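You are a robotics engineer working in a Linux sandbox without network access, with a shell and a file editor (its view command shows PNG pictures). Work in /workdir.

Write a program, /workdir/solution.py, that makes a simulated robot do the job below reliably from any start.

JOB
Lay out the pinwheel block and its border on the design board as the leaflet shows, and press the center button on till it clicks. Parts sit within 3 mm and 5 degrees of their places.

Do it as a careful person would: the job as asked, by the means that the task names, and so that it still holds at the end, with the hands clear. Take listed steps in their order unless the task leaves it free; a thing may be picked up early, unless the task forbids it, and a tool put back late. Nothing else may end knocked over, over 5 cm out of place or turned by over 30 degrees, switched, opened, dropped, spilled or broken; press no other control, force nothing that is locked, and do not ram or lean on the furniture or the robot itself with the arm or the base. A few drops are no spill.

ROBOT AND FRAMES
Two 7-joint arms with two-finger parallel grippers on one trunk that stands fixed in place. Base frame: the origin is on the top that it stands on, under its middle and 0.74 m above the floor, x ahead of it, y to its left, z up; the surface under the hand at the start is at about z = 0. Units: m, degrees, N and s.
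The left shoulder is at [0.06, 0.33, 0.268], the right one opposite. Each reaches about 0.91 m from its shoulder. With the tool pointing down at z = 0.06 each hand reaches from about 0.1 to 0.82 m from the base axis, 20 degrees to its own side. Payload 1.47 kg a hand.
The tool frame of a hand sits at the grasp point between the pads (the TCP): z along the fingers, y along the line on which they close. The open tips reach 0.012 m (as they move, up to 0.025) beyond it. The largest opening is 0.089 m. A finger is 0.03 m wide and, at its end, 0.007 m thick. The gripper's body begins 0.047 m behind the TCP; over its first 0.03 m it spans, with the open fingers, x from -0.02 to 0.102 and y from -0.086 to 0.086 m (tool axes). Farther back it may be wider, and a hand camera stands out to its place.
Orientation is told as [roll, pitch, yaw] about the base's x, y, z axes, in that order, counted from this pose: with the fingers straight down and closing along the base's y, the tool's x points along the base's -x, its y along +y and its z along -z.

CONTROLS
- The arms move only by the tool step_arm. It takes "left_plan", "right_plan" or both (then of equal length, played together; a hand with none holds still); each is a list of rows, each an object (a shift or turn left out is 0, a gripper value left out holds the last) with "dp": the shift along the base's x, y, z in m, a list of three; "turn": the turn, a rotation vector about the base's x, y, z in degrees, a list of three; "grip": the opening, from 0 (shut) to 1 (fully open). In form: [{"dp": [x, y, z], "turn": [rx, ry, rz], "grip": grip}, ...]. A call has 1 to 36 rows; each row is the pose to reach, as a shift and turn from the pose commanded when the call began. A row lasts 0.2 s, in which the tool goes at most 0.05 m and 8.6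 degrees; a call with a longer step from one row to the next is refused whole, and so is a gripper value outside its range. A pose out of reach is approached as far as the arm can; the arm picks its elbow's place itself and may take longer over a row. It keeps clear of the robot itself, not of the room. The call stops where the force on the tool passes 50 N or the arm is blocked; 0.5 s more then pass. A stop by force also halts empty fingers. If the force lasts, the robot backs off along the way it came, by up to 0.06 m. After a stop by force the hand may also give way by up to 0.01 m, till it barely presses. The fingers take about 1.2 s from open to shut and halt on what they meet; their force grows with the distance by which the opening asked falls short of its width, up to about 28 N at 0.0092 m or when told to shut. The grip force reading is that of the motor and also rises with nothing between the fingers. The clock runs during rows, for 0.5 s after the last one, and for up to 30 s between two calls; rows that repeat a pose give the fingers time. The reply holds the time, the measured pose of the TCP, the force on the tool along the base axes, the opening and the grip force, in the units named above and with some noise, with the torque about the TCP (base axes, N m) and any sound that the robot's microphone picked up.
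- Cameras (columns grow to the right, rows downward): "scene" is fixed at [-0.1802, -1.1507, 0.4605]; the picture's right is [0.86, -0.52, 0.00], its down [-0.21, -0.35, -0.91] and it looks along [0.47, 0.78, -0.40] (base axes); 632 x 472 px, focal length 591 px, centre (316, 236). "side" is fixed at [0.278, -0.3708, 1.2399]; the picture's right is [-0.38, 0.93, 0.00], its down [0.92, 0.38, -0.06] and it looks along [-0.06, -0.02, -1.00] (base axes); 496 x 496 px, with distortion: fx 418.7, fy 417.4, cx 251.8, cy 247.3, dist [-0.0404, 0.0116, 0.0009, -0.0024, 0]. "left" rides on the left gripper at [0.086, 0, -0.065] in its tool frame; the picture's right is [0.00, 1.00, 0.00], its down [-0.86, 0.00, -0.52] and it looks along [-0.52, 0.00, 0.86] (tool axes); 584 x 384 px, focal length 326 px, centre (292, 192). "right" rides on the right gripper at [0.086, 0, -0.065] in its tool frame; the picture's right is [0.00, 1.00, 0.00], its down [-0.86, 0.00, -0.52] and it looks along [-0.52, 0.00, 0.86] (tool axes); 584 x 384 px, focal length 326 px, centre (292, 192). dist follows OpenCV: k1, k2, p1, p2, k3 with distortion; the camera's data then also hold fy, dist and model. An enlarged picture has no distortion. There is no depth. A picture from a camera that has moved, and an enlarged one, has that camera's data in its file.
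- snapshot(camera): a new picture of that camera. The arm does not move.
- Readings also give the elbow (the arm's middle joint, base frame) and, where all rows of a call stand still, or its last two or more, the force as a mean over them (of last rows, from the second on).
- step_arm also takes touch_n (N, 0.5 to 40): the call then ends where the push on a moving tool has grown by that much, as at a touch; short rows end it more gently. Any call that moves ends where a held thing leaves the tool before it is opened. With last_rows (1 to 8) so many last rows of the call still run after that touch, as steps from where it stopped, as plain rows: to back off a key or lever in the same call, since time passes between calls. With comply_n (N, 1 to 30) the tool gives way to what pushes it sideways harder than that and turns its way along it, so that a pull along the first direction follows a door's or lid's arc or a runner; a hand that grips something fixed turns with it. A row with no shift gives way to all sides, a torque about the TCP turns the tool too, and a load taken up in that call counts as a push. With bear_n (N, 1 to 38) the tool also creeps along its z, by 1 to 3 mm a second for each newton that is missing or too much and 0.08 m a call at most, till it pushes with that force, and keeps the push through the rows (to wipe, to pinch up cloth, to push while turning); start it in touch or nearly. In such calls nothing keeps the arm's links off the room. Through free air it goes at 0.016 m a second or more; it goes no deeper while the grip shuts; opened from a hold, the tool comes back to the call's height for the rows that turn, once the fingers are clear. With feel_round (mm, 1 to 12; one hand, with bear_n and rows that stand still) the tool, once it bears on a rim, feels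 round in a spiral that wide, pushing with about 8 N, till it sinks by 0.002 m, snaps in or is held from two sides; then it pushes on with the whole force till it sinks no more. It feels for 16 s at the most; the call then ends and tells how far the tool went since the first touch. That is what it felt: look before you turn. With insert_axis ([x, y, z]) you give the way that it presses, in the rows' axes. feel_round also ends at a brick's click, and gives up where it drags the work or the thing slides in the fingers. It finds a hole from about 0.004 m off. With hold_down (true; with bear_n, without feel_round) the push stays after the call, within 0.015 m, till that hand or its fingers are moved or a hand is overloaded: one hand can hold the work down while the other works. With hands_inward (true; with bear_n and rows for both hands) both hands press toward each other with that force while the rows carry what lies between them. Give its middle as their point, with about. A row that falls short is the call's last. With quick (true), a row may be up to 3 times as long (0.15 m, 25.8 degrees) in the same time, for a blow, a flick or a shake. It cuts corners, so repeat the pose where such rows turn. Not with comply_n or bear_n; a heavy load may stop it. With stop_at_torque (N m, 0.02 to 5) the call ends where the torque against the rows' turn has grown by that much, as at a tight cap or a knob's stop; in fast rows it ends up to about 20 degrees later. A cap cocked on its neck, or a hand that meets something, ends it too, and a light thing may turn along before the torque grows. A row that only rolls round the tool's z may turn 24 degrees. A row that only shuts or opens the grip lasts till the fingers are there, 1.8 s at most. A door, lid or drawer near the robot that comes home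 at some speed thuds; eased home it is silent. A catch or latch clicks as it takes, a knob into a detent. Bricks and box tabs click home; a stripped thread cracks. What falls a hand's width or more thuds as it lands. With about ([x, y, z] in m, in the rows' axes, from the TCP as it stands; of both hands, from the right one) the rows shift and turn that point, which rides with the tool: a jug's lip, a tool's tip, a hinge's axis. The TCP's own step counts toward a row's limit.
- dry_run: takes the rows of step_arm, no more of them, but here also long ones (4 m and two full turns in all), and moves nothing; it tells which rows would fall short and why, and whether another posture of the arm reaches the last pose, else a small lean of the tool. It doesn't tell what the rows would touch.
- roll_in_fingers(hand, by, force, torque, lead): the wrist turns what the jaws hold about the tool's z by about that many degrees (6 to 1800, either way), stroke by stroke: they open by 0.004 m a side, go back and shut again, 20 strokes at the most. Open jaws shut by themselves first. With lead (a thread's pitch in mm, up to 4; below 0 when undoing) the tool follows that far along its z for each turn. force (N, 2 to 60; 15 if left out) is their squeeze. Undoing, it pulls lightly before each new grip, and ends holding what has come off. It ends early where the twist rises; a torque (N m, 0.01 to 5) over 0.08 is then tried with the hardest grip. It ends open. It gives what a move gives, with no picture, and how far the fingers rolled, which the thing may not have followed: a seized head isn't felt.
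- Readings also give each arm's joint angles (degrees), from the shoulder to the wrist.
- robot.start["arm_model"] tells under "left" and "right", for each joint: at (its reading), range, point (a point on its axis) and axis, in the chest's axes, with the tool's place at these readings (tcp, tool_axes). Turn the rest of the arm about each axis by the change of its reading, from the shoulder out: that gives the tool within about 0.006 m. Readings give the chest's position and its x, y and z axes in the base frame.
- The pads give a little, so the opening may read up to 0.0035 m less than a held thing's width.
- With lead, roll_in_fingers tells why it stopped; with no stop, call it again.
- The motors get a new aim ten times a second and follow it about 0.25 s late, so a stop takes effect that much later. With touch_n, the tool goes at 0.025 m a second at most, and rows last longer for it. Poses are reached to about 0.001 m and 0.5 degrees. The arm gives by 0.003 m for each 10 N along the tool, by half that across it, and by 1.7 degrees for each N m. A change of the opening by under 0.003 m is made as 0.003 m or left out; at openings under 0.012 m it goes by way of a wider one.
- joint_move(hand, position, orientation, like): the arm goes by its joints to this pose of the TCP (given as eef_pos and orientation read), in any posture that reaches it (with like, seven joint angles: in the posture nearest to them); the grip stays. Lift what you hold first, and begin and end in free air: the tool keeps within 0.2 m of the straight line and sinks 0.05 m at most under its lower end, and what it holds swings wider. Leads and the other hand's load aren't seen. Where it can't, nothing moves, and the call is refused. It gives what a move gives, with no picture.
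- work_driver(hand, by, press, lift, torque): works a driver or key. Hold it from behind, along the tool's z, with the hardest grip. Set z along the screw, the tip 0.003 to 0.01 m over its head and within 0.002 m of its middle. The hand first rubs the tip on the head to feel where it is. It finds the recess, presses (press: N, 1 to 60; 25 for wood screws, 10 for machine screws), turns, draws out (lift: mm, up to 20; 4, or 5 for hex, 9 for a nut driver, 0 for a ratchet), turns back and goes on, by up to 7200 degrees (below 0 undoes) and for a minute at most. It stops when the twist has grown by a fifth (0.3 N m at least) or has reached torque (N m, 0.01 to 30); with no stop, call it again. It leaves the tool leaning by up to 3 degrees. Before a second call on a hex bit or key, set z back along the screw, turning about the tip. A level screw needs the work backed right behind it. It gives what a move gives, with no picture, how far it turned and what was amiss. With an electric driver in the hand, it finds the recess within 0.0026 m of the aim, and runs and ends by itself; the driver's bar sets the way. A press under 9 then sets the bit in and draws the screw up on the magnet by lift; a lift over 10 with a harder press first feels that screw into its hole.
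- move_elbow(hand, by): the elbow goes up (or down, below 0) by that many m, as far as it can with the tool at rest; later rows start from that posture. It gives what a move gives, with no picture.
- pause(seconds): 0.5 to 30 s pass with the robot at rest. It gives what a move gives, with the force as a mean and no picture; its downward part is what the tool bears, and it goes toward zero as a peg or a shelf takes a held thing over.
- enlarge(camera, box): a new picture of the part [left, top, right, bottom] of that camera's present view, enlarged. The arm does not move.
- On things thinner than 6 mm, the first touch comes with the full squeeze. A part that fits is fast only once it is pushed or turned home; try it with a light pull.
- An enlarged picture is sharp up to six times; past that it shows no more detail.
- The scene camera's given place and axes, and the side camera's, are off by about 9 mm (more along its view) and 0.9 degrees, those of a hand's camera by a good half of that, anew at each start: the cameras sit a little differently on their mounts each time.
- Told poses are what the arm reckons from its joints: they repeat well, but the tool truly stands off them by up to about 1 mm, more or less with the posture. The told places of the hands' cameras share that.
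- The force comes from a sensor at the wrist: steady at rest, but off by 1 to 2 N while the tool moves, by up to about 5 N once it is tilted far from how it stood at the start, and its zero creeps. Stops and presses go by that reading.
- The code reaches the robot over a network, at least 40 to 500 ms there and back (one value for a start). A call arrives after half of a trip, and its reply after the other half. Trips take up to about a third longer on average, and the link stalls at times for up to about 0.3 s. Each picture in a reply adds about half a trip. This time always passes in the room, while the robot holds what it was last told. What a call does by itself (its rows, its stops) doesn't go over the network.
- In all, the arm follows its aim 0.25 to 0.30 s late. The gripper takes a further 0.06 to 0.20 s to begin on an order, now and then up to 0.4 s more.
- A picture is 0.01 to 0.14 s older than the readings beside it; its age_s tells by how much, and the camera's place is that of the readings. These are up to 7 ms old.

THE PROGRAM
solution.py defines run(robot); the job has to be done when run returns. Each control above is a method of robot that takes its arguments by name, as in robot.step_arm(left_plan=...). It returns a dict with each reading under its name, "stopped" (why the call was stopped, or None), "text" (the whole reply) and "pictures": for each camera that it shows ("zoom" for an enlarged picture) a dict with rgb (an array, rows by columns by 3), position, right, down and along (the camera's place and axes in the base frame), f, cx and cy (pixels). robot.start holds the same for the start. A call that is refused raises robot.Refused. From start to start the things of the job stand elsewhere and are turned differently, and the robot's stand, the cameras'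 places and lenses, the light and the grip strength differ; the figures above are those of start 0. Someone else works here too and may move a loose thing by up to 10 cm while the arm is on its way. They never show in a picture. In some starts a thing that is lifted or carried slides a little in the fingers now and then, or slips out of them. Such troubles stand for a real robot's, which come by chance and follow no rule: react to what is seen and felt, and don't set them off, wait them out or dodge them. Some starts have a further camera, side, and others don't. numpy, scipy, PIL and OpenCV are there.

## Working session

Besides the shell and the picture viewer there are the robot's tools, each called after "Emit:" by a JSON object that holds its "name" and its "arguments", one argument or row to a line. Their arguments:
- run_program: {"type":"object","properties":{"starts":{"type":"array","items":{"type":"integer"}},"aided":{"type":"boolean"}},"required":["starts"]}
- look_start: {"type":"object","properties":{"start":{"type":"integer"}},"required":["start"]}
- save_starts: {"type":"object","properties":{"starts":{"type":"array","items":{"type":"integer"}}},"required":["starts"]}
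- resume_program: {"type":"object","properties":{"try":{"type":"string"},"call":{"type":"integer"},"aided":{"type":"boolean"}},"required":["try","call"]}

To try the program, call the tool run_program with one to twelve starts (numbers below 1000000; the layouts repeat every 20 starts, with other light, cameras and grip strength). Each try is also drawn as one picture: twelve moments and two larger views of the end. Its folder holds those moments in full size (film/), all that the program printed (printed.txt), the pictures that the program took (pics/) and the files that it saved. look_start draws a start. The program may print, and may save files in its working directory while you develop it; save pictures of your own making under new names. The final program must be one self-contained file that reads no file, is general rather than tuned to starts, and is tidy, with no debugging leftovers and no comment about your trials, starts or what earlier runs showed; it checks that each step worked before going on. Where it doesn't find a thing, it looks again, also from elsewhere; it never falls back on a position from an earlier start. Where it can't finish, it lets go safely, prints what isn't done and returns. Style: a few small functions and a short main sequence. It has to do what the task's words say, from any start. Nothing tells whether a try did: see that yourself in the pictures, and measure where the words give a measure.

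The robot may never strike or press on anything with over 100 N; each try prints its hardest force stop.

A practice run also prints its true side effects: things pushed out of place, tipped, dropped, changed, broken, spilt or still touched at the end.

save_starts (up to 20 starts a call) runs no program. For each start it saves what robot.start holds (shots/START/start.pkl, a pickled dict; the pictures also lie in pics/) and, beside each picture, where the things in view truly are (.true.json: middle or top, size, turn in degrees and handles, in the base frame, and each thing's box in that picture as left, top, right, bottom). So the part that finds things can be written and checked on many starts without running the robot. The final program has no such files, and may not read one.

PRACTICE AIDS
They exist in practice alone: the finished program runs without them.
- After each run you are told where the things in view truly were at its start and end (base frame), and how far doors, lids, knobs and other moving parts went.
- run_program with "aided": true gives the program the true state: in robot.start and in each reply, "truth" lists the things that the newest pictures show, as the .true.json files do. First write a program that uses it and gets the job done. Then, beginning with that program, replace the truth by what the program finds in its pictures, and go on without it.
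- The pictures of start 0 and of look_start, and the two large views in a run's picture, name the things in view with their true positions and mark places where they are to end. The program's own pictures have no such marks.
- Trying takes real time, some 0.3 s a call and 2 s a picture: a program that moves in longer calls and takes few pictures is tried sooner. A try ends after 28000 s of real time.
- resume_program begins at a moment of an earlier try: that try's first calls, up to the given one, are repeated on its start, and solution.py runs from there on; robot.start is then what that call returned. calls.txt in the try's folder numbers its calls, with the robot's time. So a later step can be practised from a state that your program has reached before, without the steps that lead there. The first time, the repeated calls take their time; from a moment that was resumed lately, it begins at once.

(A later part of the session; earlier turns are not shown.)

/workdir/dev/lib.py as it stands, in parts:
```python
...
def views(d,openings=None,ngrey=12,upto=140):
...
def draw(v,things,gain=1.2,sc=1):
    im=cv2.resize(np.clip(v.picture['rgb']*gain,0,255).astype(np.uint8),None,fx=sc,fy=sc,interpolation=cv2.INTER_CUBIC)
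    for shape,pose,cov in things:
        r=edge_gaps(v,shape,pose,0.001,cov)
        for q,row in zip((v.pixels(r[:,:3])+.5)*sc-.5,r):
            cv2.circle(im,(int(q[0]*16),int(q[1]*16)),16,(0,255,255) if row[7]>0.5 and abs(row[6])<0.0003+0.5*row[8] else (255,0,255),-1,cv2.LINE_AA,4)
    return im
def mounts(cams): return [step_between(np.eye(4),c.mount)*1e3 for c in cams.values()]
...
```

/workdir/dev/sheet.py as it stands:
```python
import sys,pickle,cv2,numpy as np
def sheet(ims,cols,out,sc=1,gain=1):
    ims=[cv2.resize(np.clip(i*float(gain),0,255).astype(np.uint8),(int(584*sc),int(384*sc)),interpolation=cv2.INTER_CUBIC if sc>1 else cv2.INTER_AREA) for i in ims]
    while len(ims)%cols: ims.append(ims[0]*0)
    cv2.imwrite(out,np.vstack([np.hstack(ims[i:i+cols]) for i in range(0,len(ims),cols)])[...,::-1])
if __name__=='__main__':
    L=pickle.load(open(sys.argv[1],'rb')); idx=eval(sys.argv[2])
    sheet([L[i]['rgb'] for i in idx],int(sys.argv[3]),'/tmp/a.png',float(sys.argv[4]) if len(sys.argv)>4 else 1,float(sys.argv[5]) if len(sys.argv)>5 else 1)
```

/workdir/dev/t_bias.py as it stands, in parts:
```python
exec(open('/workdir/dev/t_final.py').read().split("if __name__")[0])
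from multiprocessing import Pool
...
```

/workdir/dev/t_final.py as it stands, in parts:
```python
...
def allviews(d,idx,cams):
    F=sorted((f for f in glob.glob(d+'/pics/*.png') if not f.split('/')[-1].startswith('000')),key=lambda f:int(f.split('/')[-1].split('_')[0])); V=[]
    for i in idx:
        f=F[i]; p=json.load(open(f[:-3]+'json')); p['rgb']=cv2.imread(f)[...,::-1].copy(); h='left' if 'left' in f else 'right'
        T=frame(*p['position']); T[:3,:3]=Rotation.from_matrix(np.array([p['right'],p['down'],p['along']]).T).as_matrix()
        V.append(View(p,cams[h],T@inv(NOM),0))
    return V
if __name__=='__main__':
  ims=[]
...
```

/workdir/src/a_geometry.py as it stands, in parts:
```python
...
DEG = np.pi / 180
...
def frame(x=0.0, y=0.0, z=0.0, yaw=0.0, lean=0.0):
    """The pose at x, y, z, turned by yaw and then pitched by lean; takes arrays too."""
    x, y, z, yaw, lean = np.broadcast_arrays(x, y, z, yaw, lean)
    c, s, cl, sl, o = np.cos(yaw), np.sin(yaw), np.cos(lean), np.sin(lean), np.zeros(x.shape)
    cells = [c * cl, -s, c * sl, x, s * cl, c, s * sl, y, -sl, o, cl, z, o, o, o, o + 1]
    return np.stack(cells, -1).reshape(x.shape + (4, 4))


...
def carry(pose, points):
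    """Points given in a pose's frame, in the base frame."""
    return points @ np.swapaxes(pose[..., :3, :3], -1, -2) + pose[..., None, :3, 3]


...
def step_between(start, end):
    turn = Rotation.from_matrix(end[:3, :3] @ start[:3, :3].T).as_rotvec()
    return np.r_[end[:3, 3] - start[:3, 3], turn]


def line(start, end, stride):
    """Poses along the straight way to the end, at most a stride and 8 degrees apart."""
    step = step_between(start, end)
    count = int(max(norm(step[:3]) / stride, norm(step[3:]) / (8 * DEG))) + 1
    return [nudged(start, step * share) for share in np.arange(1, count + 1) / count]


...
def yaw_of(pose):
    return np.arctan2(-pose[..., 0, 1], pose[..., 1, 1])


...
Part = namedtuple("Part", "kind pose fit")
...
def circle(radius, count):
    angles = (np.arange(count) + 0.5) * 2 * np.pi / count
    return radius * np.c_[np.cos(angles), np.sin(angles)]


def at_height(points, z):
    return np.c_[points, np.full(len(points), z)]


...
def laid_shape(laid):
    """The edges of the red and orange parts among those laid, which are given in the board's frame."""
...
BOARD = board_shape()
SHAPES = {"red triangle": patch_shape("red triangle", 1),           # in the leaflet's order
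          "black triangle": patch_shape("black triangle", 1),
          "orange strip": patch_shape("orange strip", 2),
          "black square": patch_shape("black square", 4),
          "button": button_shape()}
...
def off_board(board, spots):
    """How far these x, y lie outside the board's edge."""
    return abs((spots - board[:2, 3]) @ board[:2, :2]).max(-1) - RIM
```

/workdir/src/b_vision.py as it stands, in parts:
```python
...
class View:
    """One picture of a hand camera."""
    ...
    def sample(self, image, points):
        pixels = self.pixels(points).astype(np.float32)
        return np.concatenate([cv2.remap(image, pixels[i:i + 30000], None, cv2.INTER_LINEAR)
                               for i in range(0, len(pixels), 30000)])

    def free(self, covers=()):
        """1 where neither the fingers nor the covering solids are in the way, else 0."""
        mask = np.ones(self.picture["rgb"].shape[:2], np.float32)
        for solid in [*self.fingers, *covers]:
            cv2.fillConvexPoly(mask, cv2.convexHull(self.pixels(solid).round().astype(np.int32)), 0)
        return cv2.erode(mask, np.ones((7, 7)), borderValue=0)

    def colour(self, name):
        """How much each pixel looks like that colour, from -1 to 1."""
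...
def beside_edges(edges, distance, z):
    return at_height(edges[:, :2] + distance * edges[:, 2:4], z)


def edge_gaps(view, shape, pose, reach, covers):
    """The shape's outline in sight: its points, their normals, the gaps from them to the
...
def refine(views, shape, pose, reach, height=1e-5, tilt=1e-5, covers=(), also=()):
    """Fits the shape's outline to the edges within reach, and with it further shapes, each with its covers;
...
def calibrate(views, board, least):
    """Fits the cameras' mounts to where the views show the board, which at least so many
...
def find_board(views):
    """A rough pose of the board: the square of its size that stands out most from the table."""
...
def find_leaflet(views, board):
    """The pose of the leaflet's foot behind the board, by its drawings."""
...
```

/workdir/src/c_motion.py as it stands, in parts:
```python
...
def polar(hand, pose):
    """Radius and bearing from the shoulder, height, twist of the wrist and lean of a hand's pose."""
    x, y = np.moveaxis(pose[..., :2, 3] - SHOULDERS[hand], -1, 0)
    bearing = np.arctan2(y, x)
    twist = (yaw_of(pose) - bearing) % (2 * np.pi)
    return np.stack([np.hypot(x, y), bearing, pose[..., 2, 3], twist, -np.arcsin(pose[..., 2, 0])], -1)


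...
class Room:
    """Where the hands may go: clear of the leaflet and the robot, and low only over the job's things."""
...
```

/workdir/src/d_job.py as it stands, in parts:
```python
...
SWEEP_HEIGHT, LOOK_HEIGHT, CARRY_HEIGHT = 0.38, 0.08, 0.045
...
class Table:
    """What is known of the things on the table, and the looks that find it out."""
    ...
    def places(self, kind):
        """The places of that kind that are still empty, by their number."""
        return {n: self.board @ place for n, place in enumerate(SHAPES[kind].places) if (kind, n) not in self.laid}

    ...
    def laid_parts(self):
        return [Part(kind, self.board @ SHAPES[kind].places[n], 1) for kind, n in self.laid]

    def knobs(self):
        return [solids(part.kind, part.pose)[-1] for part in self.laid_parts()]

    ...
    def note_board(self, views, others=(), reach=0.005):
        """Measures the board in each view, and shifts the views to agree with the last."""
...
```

View /tmp/a.png

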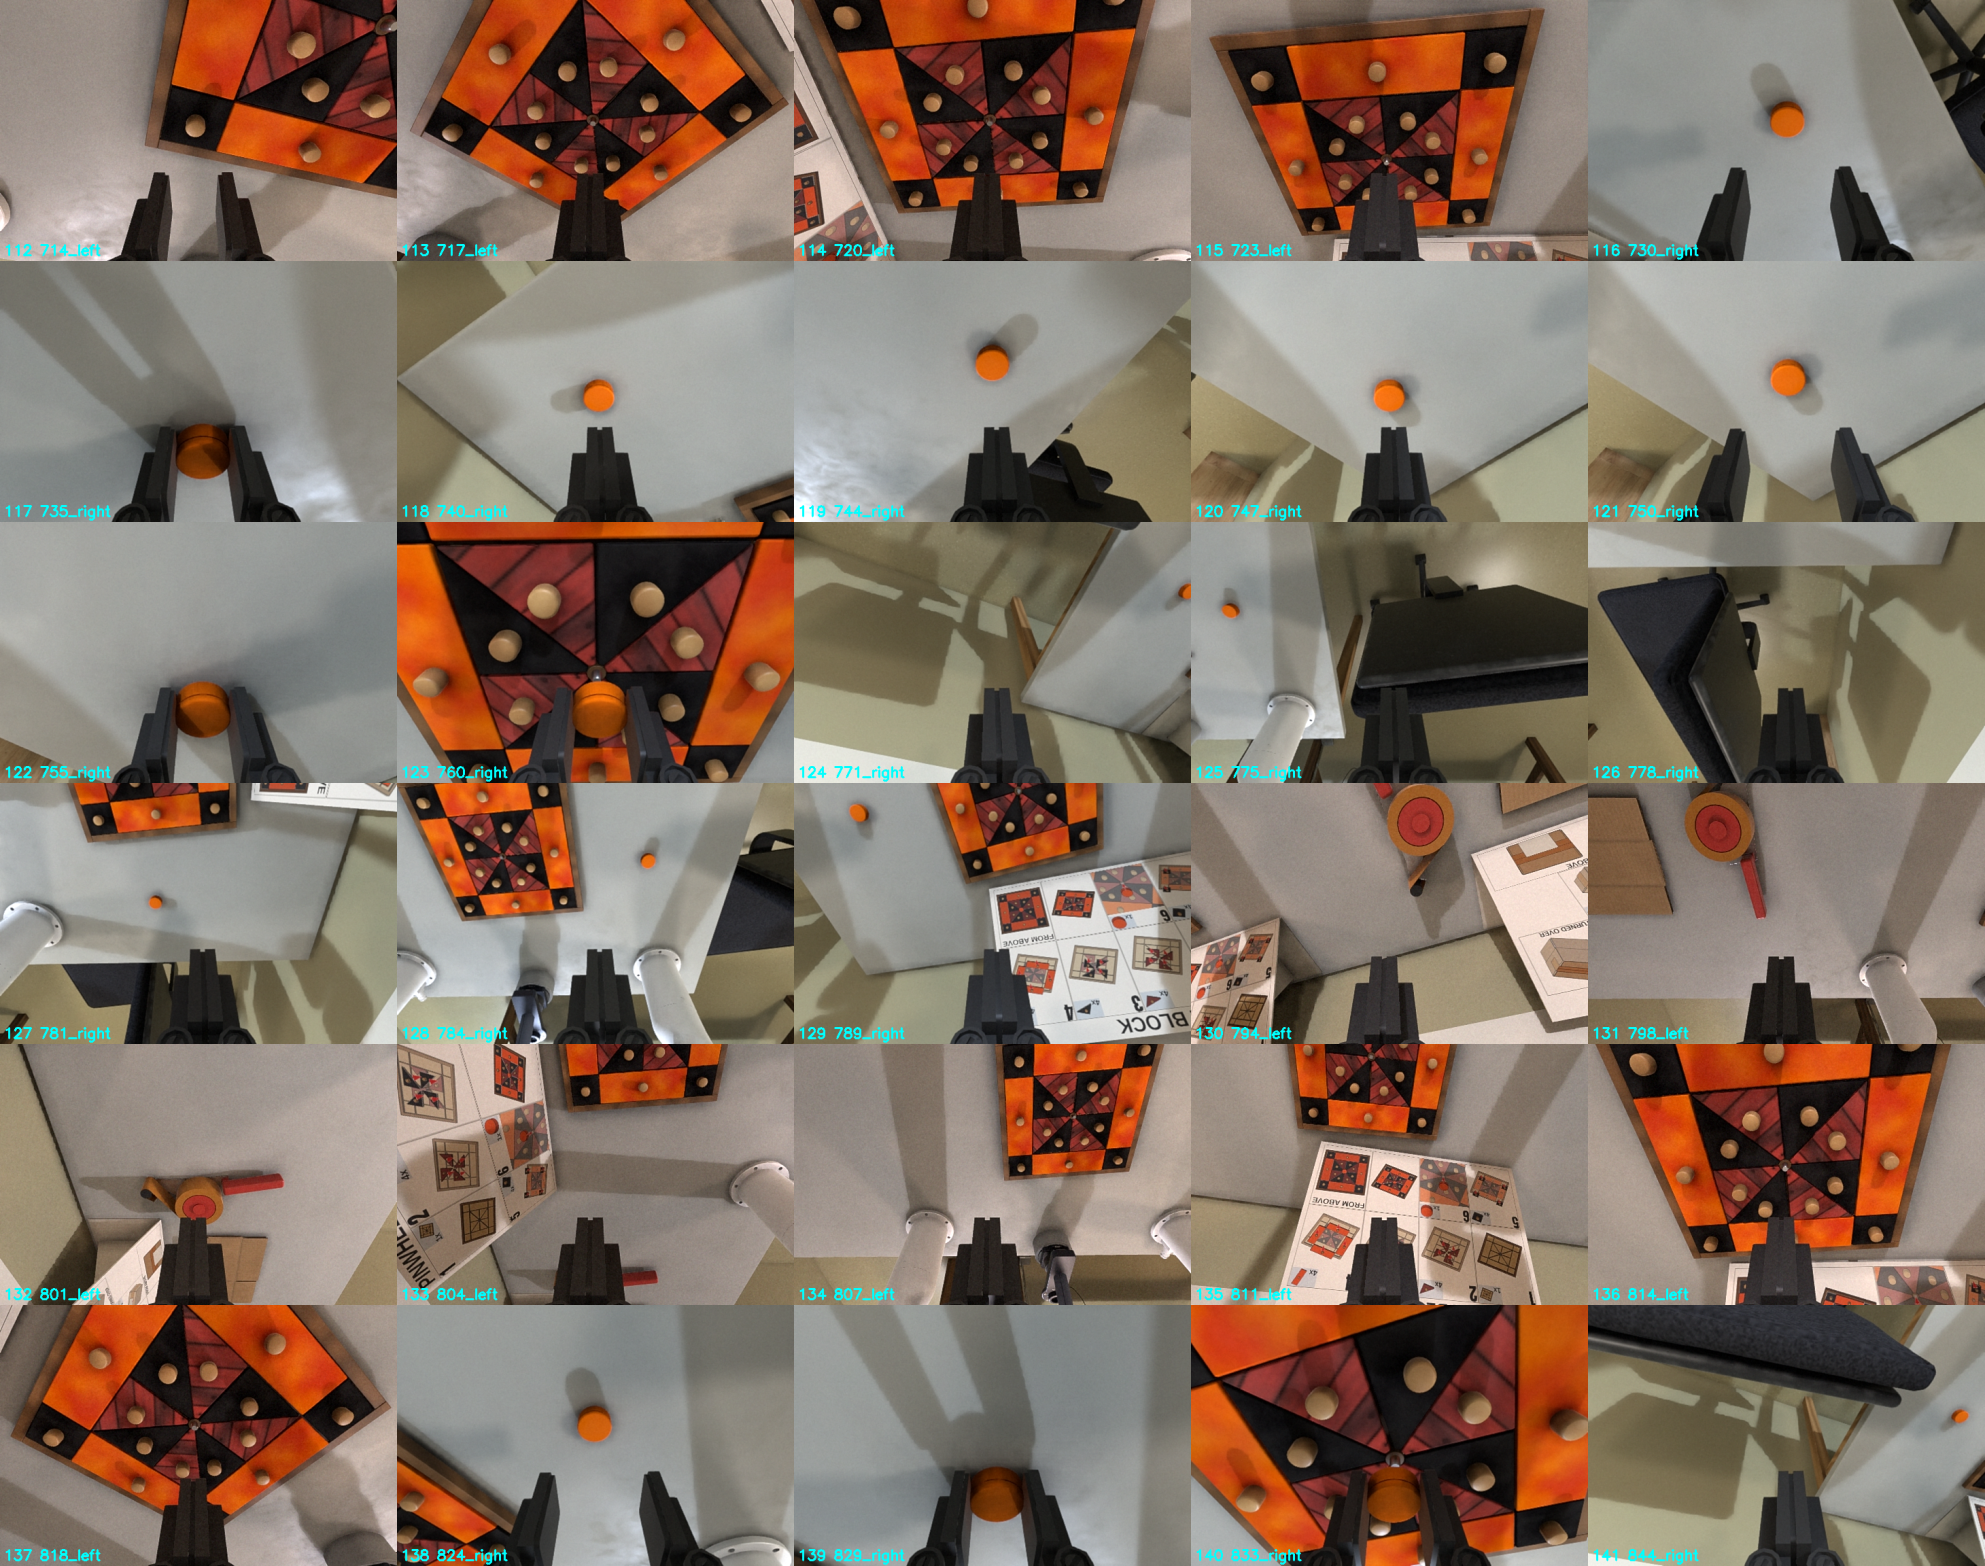

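```bash
cd /workdir && cat > /tmp/t.py <<'E'
exec(open('/workdir/dev/t_final.py').read().split("if __name__")[0])
d='runs/037_start150'
cams,V=views(d,upto=18,openings=[0]*30); b=calibrate(V[:12],find_board(V[:12]),1); b=calibrate(V[:18],b,2)
print([v.name for v in V]); print(mounts(cams), b[:2,3], yaw_of(b)/DEG)
arms=type('A',(),{})(); arms.room=Room(); arms.room.leaflet=find_leaflet(V[:12],b); t=Table(arms); t.board=b
t.laid={(k,n) for k in SHAPES if k!='button' for n in range(4)}
def log(*a): print(*a)
t.note_board(allviews(d,[113,114,115],cams)); b=t.board; print(b[:2,3],yaw_of(b)/DEG)
ims=[]
for i in (123,140,157,174,191,208):
    v=allviews(d,[i],cams)[0]; v=View(v.picture,v.camera,v.hand,0.028)
    laid = laid_shape([Part(kind, SHAPES[kind].places[n], 1) for kind, n in t.laid if kind != "button"])
    btn=Part('button',frame(*v.hand[:2,3],CARRY_HEIGHT),1)
    covers, also = t.covers([*t.laid_parts(), btn]), [(laid, t.covers([btn]) + t.knobs())]
    for reach in (0.005,0.012):
        p,fit=refine([v],BOARD,b,reach,covers=covers,also=also); print(i,reach,step_between(b,p)*1e3,fit, len(edge_gaps(v,BOARD,p,0.001,covers)),len(edge_gaps(v,laid,p,0.001,also[0][1])))
    ims.append(draw(v,[(BOARD,p,covers),(laid,p,also[0][1])],1.6,1.5))
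sheet(ims,2,'/tmp/a.png',1)
E
python3 /tmp/t.py
```

```text
['right', 'right', 'right', 'right', 'right', 'right', 'left', 'left', 'left', 'left', 'left', 'left', 'left', 'left', 'left', 'right', 'right', 'right']
[array([ 2.65, -5.8 ,  6.25, -5.83,  2.01,  3.92]), array([-2.16, -1.97,  2.68, -3.82,  2.68, 11.44])] [0.37 0.01] 4.479038567080838
  board [0.42 0.61] 0.0993148262457994 0.7173601147776184
  board [0.33 1.36] 0.20177072107311853 0.599714425131885
  board [0.76 1.05] 0.19501564485670206 0.6909924446756303
[0.37 0.01] 4.6740542119374
123 0.005 [-0.57 -2.    0.   -0.   -0.   -0.13] 0.35843332008355194 59 374
123 0.012 [-0.56 -2.    0.   -0.   -0.   -0.21] 0.362409934573581 59 374
140 0.005 [-1.44 -1.3   0.    0.    0.   -4.39] 0.414157524550916 45 341
140 0.012 [-1.45 -1.31  0.    0.    0.   -4.23] 0.41153358011590724 45 342
157 0.005 [-1.54 -1.18  0.    0.    0.   -5.16] 0.40483461915678587 45 343
157 0.012 [-1.54 -1.18  0.    0.    0.   -5.18] 0.40979668540503694 45 343
174 0.005 [-1.62 -1.4   0.    0.    0.   -4.79] 0.3972095414920121 47 345
174 0.012 [-1.62 -1.4   0.    0.    0.   -4.74] 0.3988717366720884 47 345
191 0.005 [-1.5  -1.14  0.    0.    0.   -4.38] 0.3966836688172726 46 347
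191 0.012 [-1.59 -1.15  0.    0.    0.   -3.51] 0.40407131121282963 46 347
208 0.005 [-1.4  -1.34  0.    0.    0.   -3.48] 0.41336785813774723 47 348
208 0.012 [-1.44 -1.34  0.    0.    0.   -2.92] 0.41199725445811497 48 349
```

View /tmp/a.png

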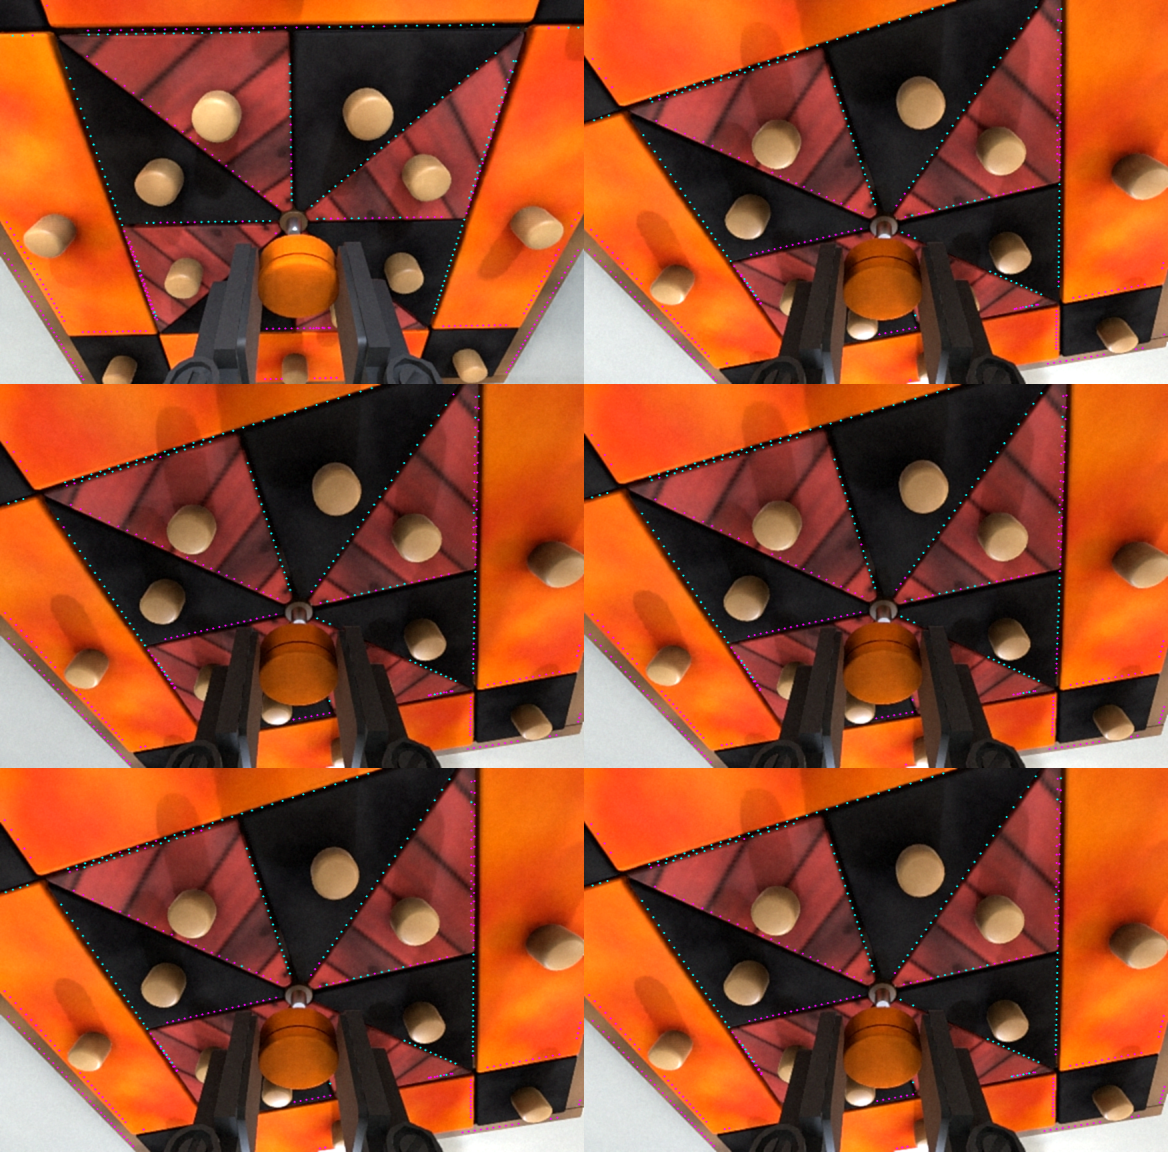

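```bash
cd /workdir && cat > /tmp/t.py <<'E'
exec(open('/workdir/dev/t_final.py').read().split("if __name__")[0])
d='runs/037_start150'
cams,V=views(d,upto=18,openings=[0]*30); b=calibrate(V[:12],find_board(V[:12]),1); print(mounts(cams)); b=calibrate(V[:18],b,2); print(mounts(cams)); print([c.grey for c in cams.values()])
ims=[]
for i,view in enumerate(V):
    if view.sample(view.free(), carry(b, at_height(circle(0.1, 16), 0))[:, None]).mean() > 0.4:
        rough = refine([view], BOARD, b, 0.012, 0.002, 0.005)[0]
        pose, fit = refine([view], BOARD, rough, 0.004, 0.01, 0.03)
        print(i,view.name,view.pose[:3,3],round(yaw_of(view.hand)/DEG),step_between(b,pose)*1e3,round(fit,2))
        if view.name=='right': ims.append(draw(view,[(BOARD,b,[])],1.3,1.4))
sheet(ims,2,'/tmp/a.png',1)
arms=type('A',(),{})(); arms.room=Room(); arms.room.leaflet=find_leaflet(V[:12],b); t=Table(arms); t.board=b
t.laid={(k,n) for k in SHAPES if k!='button' for n in range(4)}
for i in (113,114,115,123,140,157,174,191,208):
    v=allviews(d,[i],cams)[0]; v=View(v.picture,v.camera,v.hand,0.028)
    laid = laid_shape([Part(kind, SHAPES[kind].places[n], 1) for kind, n in t.laid if kind != "button"])
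    btn=Part('button',frame(*v.hand[:2,3],CARRY_HEIGHT),1)
    covers, also = t.covers([*t.laid_parts(), btn]), [(laid, t.covers([btn]) + t.knobs())]
    for h,tl in ((1e-5,1e-5),(0.002,1e-5),(0.004,0.02)):
        p,fit=refine([v],BOARD,b,0.005,h,tl,covers=covers,also=also); print(i,h,tl,step_between(b,p)*1e3,round(fit,2))
E
python3 /tmp/t.py; cat runs/037_start150/pics/723_left.json; cat runs/037_start150/pics/760_right.json
```

```text
[array([ 2.27, -7.47,  5.99, -8.7 ,  4.22,  1.49]), array([-0.86, -3.38,  3.85, -4.12,  2.62,  8.16])]
[array([ 2.65, -5.8 ,  6.25, -5.83,  2.01,  3.92]), array([-2.16, -1.97,  2.68, -3.82,  2.68, 11.44])]
[array([127., 117., 110.], dtype=float32), array([127., 126., 119.], dtype=float32)]
3 right [0.38 0.01 0.44] -90 [-0.73 -1.03  1.83 -0.24 -1.3   1.54] 0.98
4 right [ 0.43 -0.12  0.44] -180 [-0.21 -0.95  1.32 -3.11 -2.02  0.46] 0.98
5 right [0.27 0.01 0.44] -10 [-0.69 -1.48  1.84 -3.79  1.04  1.03] 0.96
9 left [ 0.38 -0.01  0.44] 90 [ 0.67  1.4   0.75 -6.79 -2.68 -0.1 ] 0.95
10 left [0.43 0.12 0.44] 180 [ 0.77  1.12  0.67  0.99 -1.76  0.18] 0.94
11 left [ 0.27 -0.01  0.44] 10 [ 0.75  1.42 -0.07 -0.92  2.26 -0.08] 0.91
12 left [ 0.29 -0.07  0.18] 45 [ 0.7   1.6  -0.19  0.16 -1.57 -0.26] 0.93
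13 left [0.48 0.01 0.18] -180 [ 0.46  1.19 -0.08 -0.41 -0.25 -0.19] 0.93
14 left [0.37 0.17 0.18] -90 [ 0.85  1.27  0.1  -0.25 -0.5   0.32] 0.93
15 right [0.21 0.   0.18] 0 [-0.84 -1.77  0.16 -5.7   0.97  0.87] 0.96
16 right [0.44 0.08 0.18] -135 [-0.76 -1.44 -0.41 -3.94  5.03 -0.82] 0.94
17 right [ 0.45 -0.13  0.18] 120 [-0.69 -1.99 -0.33 -3.12  3.05 -0.43] 0.94
113 1e-05 1e-05 [ 0.44  0.63  0.   -0.   -0.    1.58] 0.63
113 0.002 1e-05 [ 0.5   0.7   0.21 -0.   -0.    1.77] 0.64
113 0.004 0.02 [ 0.47  0.71  0.29  1.18 -1.82  2.15] 0.65
114 1e-05 1e-05 [ 0.3   1.52  0.   -0.   -0.    4.56] 0.6
114 0.002 1e-05 [ 0.27  1.5   0.12 -0.   -0.    4.53] 0.61
114 0.004 0.02 [ 0.09  1.43  0.1  -1.47 -2.92  4.02] 0.61
115 1e-05 1e-05 [ 0.7   1.    0.   -0.   -0.    2.79] 0.66
115 0.002 1e-05 [ 0.65  1.    0.16  0.   -0.    2.67] 0.66
115 0.004 0.02 [ 0.65  1.    0.18  0.12 -1.01  2.66] 0.67
123 1e-05 1e-05 [ 0.18 -0.95  0.   -0.   -0.    3.34] 0.36
123 0.002 1e-05 [-0.52 -1.56  2.3   0.    0.    6.57] 0.73
123 0.004 0.02 [-0.65 -2.08  2.45  5.57  3.3   3.07] 0.76
140 1e-05 1e-05 [-0.69 -0.26  0.    0.    0.   -0.92] 0.41
140 0.002 1e-05 [-0.07 -0.77  2.64 -0.   -0.    6.54] 0.81
140 0.004 0.02 [ 0.06 -0.74  2.84 -2.44 -4.43  5.45] 0.79
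157 1e-05 1e-05 [-0.79 -0.13  0.    0.    0.   -1.63] 0.4
157 0.002 1e-05 [-0.15 -0.7   2.61 -0.   -0.    6.06] 0.77
157 0.004 0.02 [-0.08 -0.58  2.68 -1.89 -4.67  4.25] 0.81
174 1e-05 1e-05 [-0.87 -0.34  0.    0.    0.   -1.31] 0.39
174 0.002 1e-05 [-0.25 -0.92  2.74 -0.   -0.    6.16] 0.8
174 0.004 0.02 [-0.17 -0.85  2.83 -2.11 -4.04  5.13] 0.82
191 1e-05 1e-05 [-0.82 -0.1   0.    0.    0.   -0.2 ] 0.4
191 0.002 1e-05 [-0.14 -0.53  2.57 -0.   -0.    4.9 ] 0.84
191 0.004 0.02 [ 0.03 -0.62  2.83 -1.91 -4.25  4.01] 0.83
208 1e-05 1e-05 [-0.65 -0.29  0.    0.    0.   -0.03] 0.41
208 0.002 1e-05 [-0.09 -0.56  2.41 -0.   -0.    5.45] 0.83
208 0.004 0.02 [ 0.08 -0.67  2.71 -2.11 -5.17  4.01] 0.81
{"position": [0.2107, 0.0086, 0.2246], "right": [-0.0062, 1.0, 0.0014], "down": [0.8553, 0.0046, 0.518], "along": [0.518, 0.0045, -0.8553], "f": 326.4, "cx": 292.0, "cy": 192.0, "age_s": 0.029}{"position": [0.2813, 0.0019, 0.1379], "right": [-0.0776, 0.997, 0.0019], "down": [0.8526, 0.0654, 0.5186], "along": [0.5169, 0.0418, -0.855], "f": 326.4, "cx": 292.0, "cy": 192.0, "age_s": 0.032}
```

View /tmp/a.png

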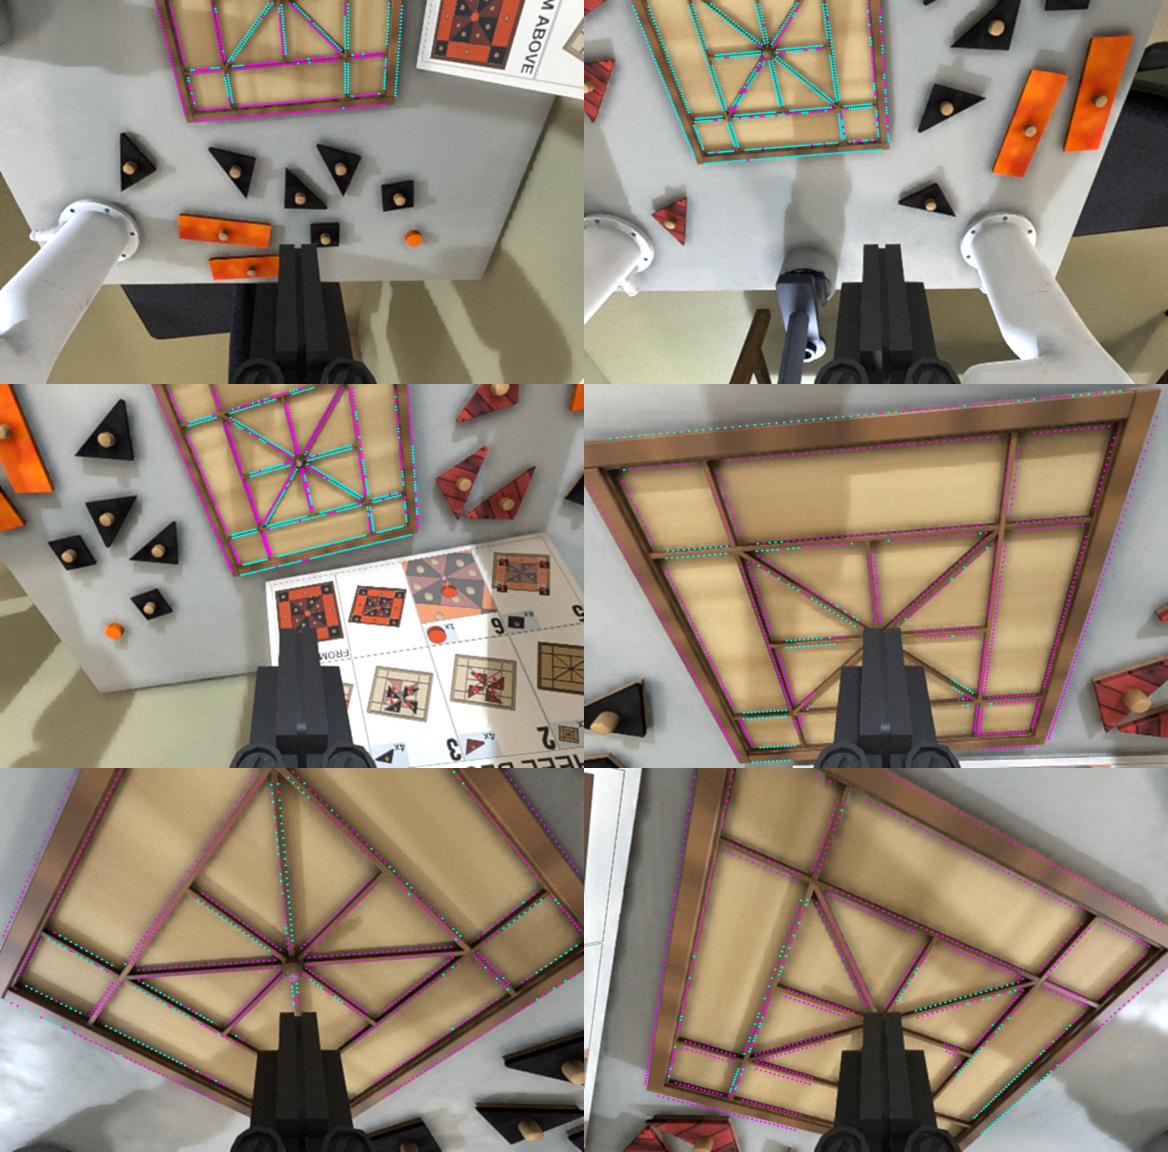

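```bash
cd /workdir && cat > dev/t_height.py <<'E'
exec(open('/workdir/dev/t_final.py').read().split("if __name__")[0])
from multiprocessing import Pool
def one(d):
    cams,V=views(d,upto=18,openings=[0]*30); b=calibrate(V[:12],find_board(V[:12]),1); b=calibrate(V[:18],b,1)
    arms=type('A',(),{})(); arms.room=Room(); arms.room.leaflet=find_leaflet(V[:12],b); t=Table(arms); t.board=b
    n=len([f for f in glob.glob(d+'/pics/*.png') if not f.split('/')[-1].startswith('000')]); out=[]
    allp=[Part(k,b@SHAPES[k].places[m],1) for k in SHAPES if k!='button' for m in range(4)]
    for i in range(12,min(n,160)):
        v=allviews(d,[i],cams)[0]; h='left' if v.camera is cams['left'] else 'right'; v=View(v.picture,v.camera,v.hand,0.028)
        if off_board(b,v.hand[:2,3])>0.0 or v.hand[2,3]>0.25: continue
        t.laid=set()
        for k in list(SHAPES)[:4]:
            for m in range(4):
                pl=b@SHAPES[k].places[m]; pts=beside_edges(SHAPES[k].edges,-0.006,0.009); fr=v.sample(v.free(),carry(pl,pts)[:,None])[:,0]
                if fr.sum()>3 and (v.sample(v.colour(SHAPES[k].colour),carry(pl,pts)[:,None])[:,0]*fr).sum()/fr.sum()>0.3: t.laid.add((k,m))
        laid = laid_shape([Part(kind, SHAPES[kind].places[m], 1) for kind, m in t.laid])
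        covers, also = t.covers([*t.laid_parts()]), [(laid, t.covers() + t.knobs())]
        p0,f0=refine([v],BOARD,b,0.005,covers=covers,also=also); p,fit=refine([v],BOARD,b,0.005,0.002,covers=covers,also=also)
        out.append((i,h,v.hand[2,3],polar(h,v.hand)[3]/DEG,polar(h,v.hand)[4]/DEG,len(t.laid),*step_between(b,p)[:3]*1e3,f0,fit))
    return out
if __name__=='__main__':
    R=Pool(6).map(one,sys.argv[1:])
    for d,out in zip(sys.argv[1:],R):
        if len(R)==1:
            for o in out: print('%3d %5s z %.3f tw %3d lean %3d laid %2d  d %5.1f %5.1f %5.1f  fit %.2f %.2f'%o)
        for h in ('left','right'):
            z=np.array([o[8] for o in out if o[1]==h and o[2]<0.1 and o[10]>0.5]); 
            print(d[-3:],h,np.round(z,1))
E
python3 dev/t_height.py runs/037_start150
```

```text
 12  left z 0.120 tw  93 lean   0 laid  0  d   0.7   1.6  -0.2  fit 0.81 0.82
 13  left z 0.120 tw 224 lean   0 laid  0  d   0.4   1.2  -0.1  fit 0.90 0.90
 14  left z 0.120 tw 309 lean   0 laid  1  d   0.9   1.3   0.1  fit 0.88 0.88
 15 right z 0.120 tw 305 lean   0 laid  0  d  -0.8  -2.0   0.2  fit 0.84 0.85
 16 right z 0.120 tw 177 lean   0 laid  1  d  -0.8  -1.4  -0.4  fit 0.84 0.86
 17 right z 0.120 tw  81 lean   0 laid  2  d  -0.8  -2.0  -0.2  fit 0.79 0.81
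 20  left z 0.081 tw 319 lean   0 laid  0  d   0.8   1.2  -0.0  fit 0.76 0.76
 21  left z 0.120 tw 318 lean   0 laid  1  d   1.0   1.0   0.2  fit 0.96 0.96
 24  left z 0.081 tw 261 lean   0 laid  1  d   0.7   1.2  -0.2  fit 0.71 0.72
 25  left z 0.120 tw 262 lean   0 laid  2  d   0.8   1.3   0.1  fit 0.84 0.84
 28  left z 0.082 tw 238 lean   0 laid  1  d   0.6   1.2   0.1  fit 0.72 0.72
 29  left z 0.120 tw 238 lean   0 laid  3  d   0.5   1.1   0.0  fit 0.91 0.91
 32  left z 0.084 tw 236 lean -21 laid  3  d   0.5   1.1   0.1  fit 0.72 0.73
 33  left z 0.120 tw 236 lean -21 laid  3  d   0.3   0.8  -0.1  fit 0.91 0.91
 36  left z 0.081 tw 298 lean   0 laid  1  d   0.7   1.0   0.1  fit 0.74 0.74
 37  left z 0.120 tw 299 lean   0 laid  5  d   0.7   1.0   0.0  fit 0.92 0.92
 40 right z 0.081 tw  54 lean   0 laid  4  d   0.2  -0.4   1.8  fit 0.37 0.68
 41 right z 0.082 tw  55 lean   0 laid  5  d  -0.2  -0.7   1.9  fit 0.37 0.71
 42 right z 0.120 tw  56 lean   0 laid  6  d   0.0  -1.3   1.8  fit 0.66 0.92
 45 right z 0.082 tw 143 lean   0 laid  3  d  -0.1  -0.5   2.1  fit 0.38 0.66
 46 right z 0.120 tw 143 lean   0 laid  6  d  -0.1  -0.6   2.0  fit 0.44 0.91
 49 right z 0.085 tw 305 lean  20 laid  5  d  -0.9  -0.4   2.1  fit 0.37 0.73
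 50 right z 0.120 tw 305 lean  21 laid  8  d  -1.0  -0.6   2.0  fit 0.46 0.86
 53 right z 0.081 tw 252 lean   0 laid  4  d  -0.3  -0.1   2.0  fit 0.34 0.49
 54 right z 0.081 tw 253 lean   0 laid  4  d  -0.2  -0.2   2.1  fit 0.35 0.50
 55 right z 0.081 tw 253 lean   0 laid  4  d  -0.7  -0.5   1.9  fit 0.31 0.54
 58 right z 0.081 tw 178 lean   0 laid  8  d  -0.0  -0.3   2.0  fit 0.41 0.64
 59 right z 0.081 tw 176 lean   0 laid  8  d   0.1  -0.2   2.0  fit 0.40 0.60
 60 right z 0.081 tw 177 lean   0 laid  8  d  -0.3  -0.4   1.9  fit 0.43 0.64
 61 right z 0.081 tw 176 lean   0 laid  9  d  -0.1  -0.2   2.1  fit 0.42 0.60
 62 right z 0.082 tw 176 lean   0 laid  9  d  -0.2  -0.3   2.0  fit 0.44 0.59
 63 right z 0.081 tw 177 lean   0 laid  8  d  -0.2  -0.2   1.7  fit 0.43 0.65
 64 right z 0.120 tw 176 lean   0 laid  9  d  -0.3  -0.4   1.9  fit 0.68 0.87
 67  left z 0.081 tw 311 lean   0 laid  3  d   0.7  -0.3   0.1  fit 0.41 0.41
 68  left z 0.081 tw 316 lean   0 laid  2  d   0.8  -0.1  -0.0  fit 0.41 0.41
 69  left z 0.081 tw 316 lean   0 laid  2  d   0.8  -0.1   0.2  fit 0.42 0.42
 70  left z 0.081 tw 316 lean   0 laid  2  d   1.0  -0.4   0.3  fit 0.42 0.43
 71  left z 0.081 tw 317 lean   0 laid  2  d   0.9  -0.2   0.1  fit 0.40 0.40
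 72  left z 0.081 tw 317 lean   0 laid  2  d   0.8  -0.0   0.2  fit 0.41 0.41
 73  left z 0.081 tw 317 lean   0 laid  2  d   0.6  -0.1   0.0  fit 0.41 0.41
 74  left z 0.081 tw 317 lean   0 laid  2  d   0.7  -0.0  -0.0  fit 0.42 0.43
 75  left z 0.081 tw 317 lean   0 laid  2  d   0.7  -0.4  -0.0  fit 0.42 0.42
 76  left z 0.121 tw 318 lean   0 laid  9  d   0.9   0.2   0.2  fit 0.73 0.73
 79  left z 0.082 tw 267 lean   0 laid  5  d  -2.4   0.7   0.0  fit 0.35 0.35
 80  left z 0.120 tw 266 lean   0 laid 10  d  -0.0   0.4  -0.0  fit 0.60 0.60
 83 right z 0.082 tw  96 lean   8 laid  7  d   0.5  -1.4   1.5  fit 0.38 0.51
 84 right z 0.083 tw  95 lean   8 laid  7  d   0.6  -1.5   1.8  fit 0.38 0.53
 85 right z 0.082 tw  95 lean   8 laid  7  d   0.9  -1.7   1.8  fit 0.40 0.52
 86 right z 0.083 tw  95 lean   7 laid  7  d   0.5  -1.6   2.1  fit 0.36 0.50
 87 right z 0.083 tw  95 lean   8 laid  7  d   0.7  -1.4   1.8  fit 0.40 0.54
 88 right z 0.083 tw  95 lean   8 laid  7  d   0.6  -1.7   2.0  fit 0.39 0.52
 89 right z 0.083 tw  94 lean   8 laid  7  d   0.6  -1.5   1.9  fit 0.37 0.51
 90 right z 0.082 tw  95 lean   8 laid  7  d   0.5  -1.5   1.9  fit 0.38 0.47
 91 right z 0.083 tw  94 lean   7 laid  7  d   0.6  -1.5   1.8  fit 0.38 0.52
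 92 right z 0.083 tw  94 lean   8 laid  7  d   0.6  -1.5   1.9  fit 0.38 0.53
 93 right z 0.120 tw  94 lean   8 laid  9  d   0.1  -1.1   1.7  fit 0.52 0.78
 96 right z 0.081 tw  63 lean   0 laid  9  d  -0.2  -0.1   1.3  fit 0.42 0.56
 97 right z 0.120 tw  63 lean   0 laid 12  d  -0.1  -0.8   1.2  fit 0.52 0.66
100 right z 0.081 tw  79 lean   0 laid  7  d  -0.9   0.1   2.4  fit 0.39 0.50
103 right z 0.080 tw 199 lean   0 laid  8  d  -1.3  -0.3   1.9  fit 0.45 0.60
104 right z 0.120 tw 199 lean   0 laid 13  d  -1.4  -0.2   1.9  fit 0.53 0.70
107  left z 0.082 tw 317 lean   0 laid  9  d   0.7   0.1   0.4  fit 0.64 0.66
108  left z 0.121 tw 317 lean   0 laid 13  d   0.7   0.5   0.6  fit 0.75 0.80
111  left z 0.081 tw 248 lean   0 laid  5  d   0.5   0.4   0.5  fit 0.69 0.67
112  left z 0.120 tw 248 lean   0 laid  8  d   0.3   0.5   0.7  fit 0.74 0.84
113  left z 0.160 tw 268 lean   0 laid 15  d   0.5   0.7   0.2  fit 0.64 0.65
114  left z 0.160 tw 138 lean   0 laid 15  d   0.3   1.5   0.1  fit 0.60 0.61
115  left z 0.160 tw  53 lean   0 laid 12  d   0.7   1.0   0.2  fit 0.61 0.62
123 right z 0.073 tw 316 lean   0 laid 13  d  -0.5  -1.6   2.3  fit 0.34 0.65
136  left z 0.160 tw  48 lean   0 laid 15  d   0.7   1.3   0.2  fit 0.61 0.62
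137  left z 0.160 tw 181 lean   0 laid 15  d   0.1   0.9   0.6  fit 0.61 0.67
140 right z 0.073 tw 121 lean   0 laid 11  d  -0.2  -0.5   2.5  fit 0.33 0.73
153  left z 0.160 tw  48 lean   0 laid 15  d   0.7   1.0   0.3  fit 0.61 0.64
154  left z 0.159 tw 180 lean   0 laid 15  d   0.1   0.8  -0.0  fit 0.64 0.64
157 right z 0.073 tw 121 lean   0 laid 11  d  -0.2  -0.5   2.5  fit 0.34 0.72
150 left [-0.  -0.2  0.1  0.1  0.1  0.4  0.5]
150 right [1.8 1.9 2.1 2.1 2.1 1.9 2.  2.  1.9 2.1 2.  1.7 1.5 1.8 1.8 2.1 1.8 2.  1.9 1.8 1.9 1.3 1.9 2.3 2.5 2.5]
```

```bash
cd /workdir && cat > /tmp/t.py <<'E'
import glob,cv2,numpy as np,sys
sys.path.insert(0,'dev')
from sheet import sheet
d='runs/037_start150'
F=sorted((f for f in glob.glob(d+'/pics/*.png') if not f.split('/')[-1].startswith('000')),key=lambda f:int(f.split('/')[-1].split('_')[0]))
ims=[]
for i in (0,3,15,16,17,118,120,127):
    im=cv2.imread(F[i])[...,::-1][230:384,215:385]; im=cv2.resize(np.clip(im*1.6,0,255).astype(np.uint8),None,fx=3,fy=3,interpolation=cv2.INTER_CUBIC)
    cv2.line(im,(0,45),(510,45),(0,255,255),1); cv2.line(im,(255,0),(255,460),(0,255,255),1); cv2.putText(im,str(i),(5,30),0,1,(255,0,0),2); ims.append(im)
sheet(ims,4,'/tmp/a.png',1)
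E
python3 /tmp/t.py; nproc; time python3 dev/t_height.py runs/037_start* runs/036_start127; sed -n '68,130p' runs/037_start150/calls.txt | tr '\n' ';'
```

```text
2
140 left []
140 right [ 0.2  0.2  0.3  0.2 -0.1  0.2  0.5  0.   0.3  0.8  1.9  0.9  0.9  0.9  1.1  1.   0.8  0.6]
144 left [-0.1 -0.1 -0.1 -0.1 -0.2  1.   1.2  1.2  0.9  0.4]
144 right [ 0.   0.1 -0.5 -0.1 -0.   0.1 -0.1  0.9  0.3]
146 left [0.5 0.6 0.6]
146 right [ 0.1 -0.1 -0.3 -0.1 -0.2 -0.1 -0.   0.2  0.1  0.1  0.2  0.1 -0.2  0.3  0.2  0.3  1.6 -0.2  0.9  1.1  0.4  0.5]
147 left [ 0.2 -0.1 -0.   0.1  0.1  0.1  1.3  1.4  1.1  0.6  0.9  0.9  0.8]
147 right [-0.2  0.1 -0.1  0.3  0.5  0.4  1.3 -0.   0.2  0.5  0.6]
148 left [ 0.1  0.1  0.1 -0.1 -0.   0.  -0.   0.1 -0.  -0.   1.2  1.1  1.1 -0.8 -0.7 -0.8 -0.5 -0.3 -0.3 -0.4 -0.4]
148 right [-0.  -0.1  0.6 -0.3  1.   0.1]
150 left [-0.  -0.2  0.1  0.1  0.1  0.4  0.5]
150 right [1.8 1.9 2.1 2.1 2.1 1.9 2.  2.  1.9 2.1 2.  1.7 1.5 1.8 1.8 2.1 1.8 2.  1.9 1.8 1.9 1.3 1.9 2.3 2.5 2.5]
151 left [0.3 0.4 0.5 0.6 0.6 0.5]
151 right [ 0.2 -0.   0.1 -0.1  0.2 -0.1  0.2  0.4  0.   0.1  0.3  0.3  0.1  0.3  0.5  0.6  0.2  0.3  0.2  0.2  0.5  0.4  0.1  0.3  0.3  0.5  1.  -3.5  1.3  1.   1.2]
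153 left [ 0.2  0.1  0.   0.2  0.1 -0.2 -0.2  0.6  1.   0.9  1. ]
153 right [-0.1 -0.2  0.2  0.6 -0.   0.6  0.7  1.1  0.3]
155 left [ 0.  -0.1  0.1  0.1 -0.1  1.1  0.6]
155 right [ 0.2 -0.   0.1  0.3 -0.2  0.7 -0.4  0.3  0.5  0.5  0.1]
156 left [-0.  -0.3  0.2  0.1 -1.4 -1.1 -1.2  0.1 -0.6 -0.3]
156 right [ 0.1 -0.5  0.  -0.2 -0.1 -0.   0.   0.  -0.4  0.2 -0.3  0.1  0.5 -0.3  0.3  0.2  0.3  0.   0.3]
157 left [-0.2 -0.1 -0.3 -0.3 -0.2 -0.2 -0.1  0.3 -0.7  1.1  0.1  0.3]
157 right [ 0.2 -0.3  0.1  0.2  0.   0.3  0.2  0.3  0.3  0.4  1.   0.7  1. ]
159 left [-0.  -0.1 -0.   0.  -0.1  0.1  0.4 -0.6  0.7]
159 right [ 0.2  0.2  0.  -0.2  0.6  0.7  0.6  0.6  0.7  0.6  0.5  0.5  0.5  0.4  0.5 -0.4  0.2]
127 left [-0.  -0.1 -0.2 -0.   0.9  0.7  0.8  0.9  0.8  0.5]
127 right [0.  0.3 0.1 0.1 0.1 0.4 0.8 0.7]
68 147.5 s step_arm;69 149.7 s joint_move;70 152.4 s joint_move;71 155.1 s step_arm;72 156.3 s pause;73 156.4 s snapshot;74 158.1 s step_arm;75 160.0 s step_arm;76 161.6 s step_arm;77 162.7 s pause;78 163.0 s snapshot;79 164.5 s step_arm;80 166.7 s step_arm;81 167.9 s pause;82 168.3 s snapshot;83 169.6 s step_arm;84 171.4 s step_arm;85 172.6 s pause;86 173.9 s step_arm;87 175.3 s step_arm;88 176.5 s pause;89 176.7 s snapshot;90 179.4 s step_arm;91 180.6 s pause;92 180.7 s snapshot;93 182.3 s step_arm;94 184.3 s step_arm;95 185.7 s step_arm;96 186.9 s pause;97 187.1 s snapshot;98 188.6 s step_arm;99 191.1 s step_arm;100 192.3 s pause;101 192.4 s snapshot;102 193.8 s step_arm;103 195.6 s step_arm;104 196.8 s pause;105 198.2 s step_arm;106 199.6 s step_arm;107 200.7 s pause;108 200.9 s snapshot;109 204.0 s step_arm;110 205.2 s pause;111 205.4 s snapshot;112 206.9 s step_arm;113 208.9 s step_arm;114 210.4 s step_arm;115 211.6 s pause;116 211.8 s snapshot;117 213.1 s step_arm;118 216.4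 s step_arm;119 217.6 s pause;120 217.8 s snapshot;121 219.2 s step_arm;122 220.7 s step_arm;123 221.9 s pause;124 223.2 s step_arm;125 224.4 s pause;126 225.8 s step_arm;127 227.1 s step_arm;128 228.3 s pause;129 228.5 s snapshot;130 232.3 s step_arm;
real	1m41.174s
user	3m0.880s
sys	0m6.514s
```

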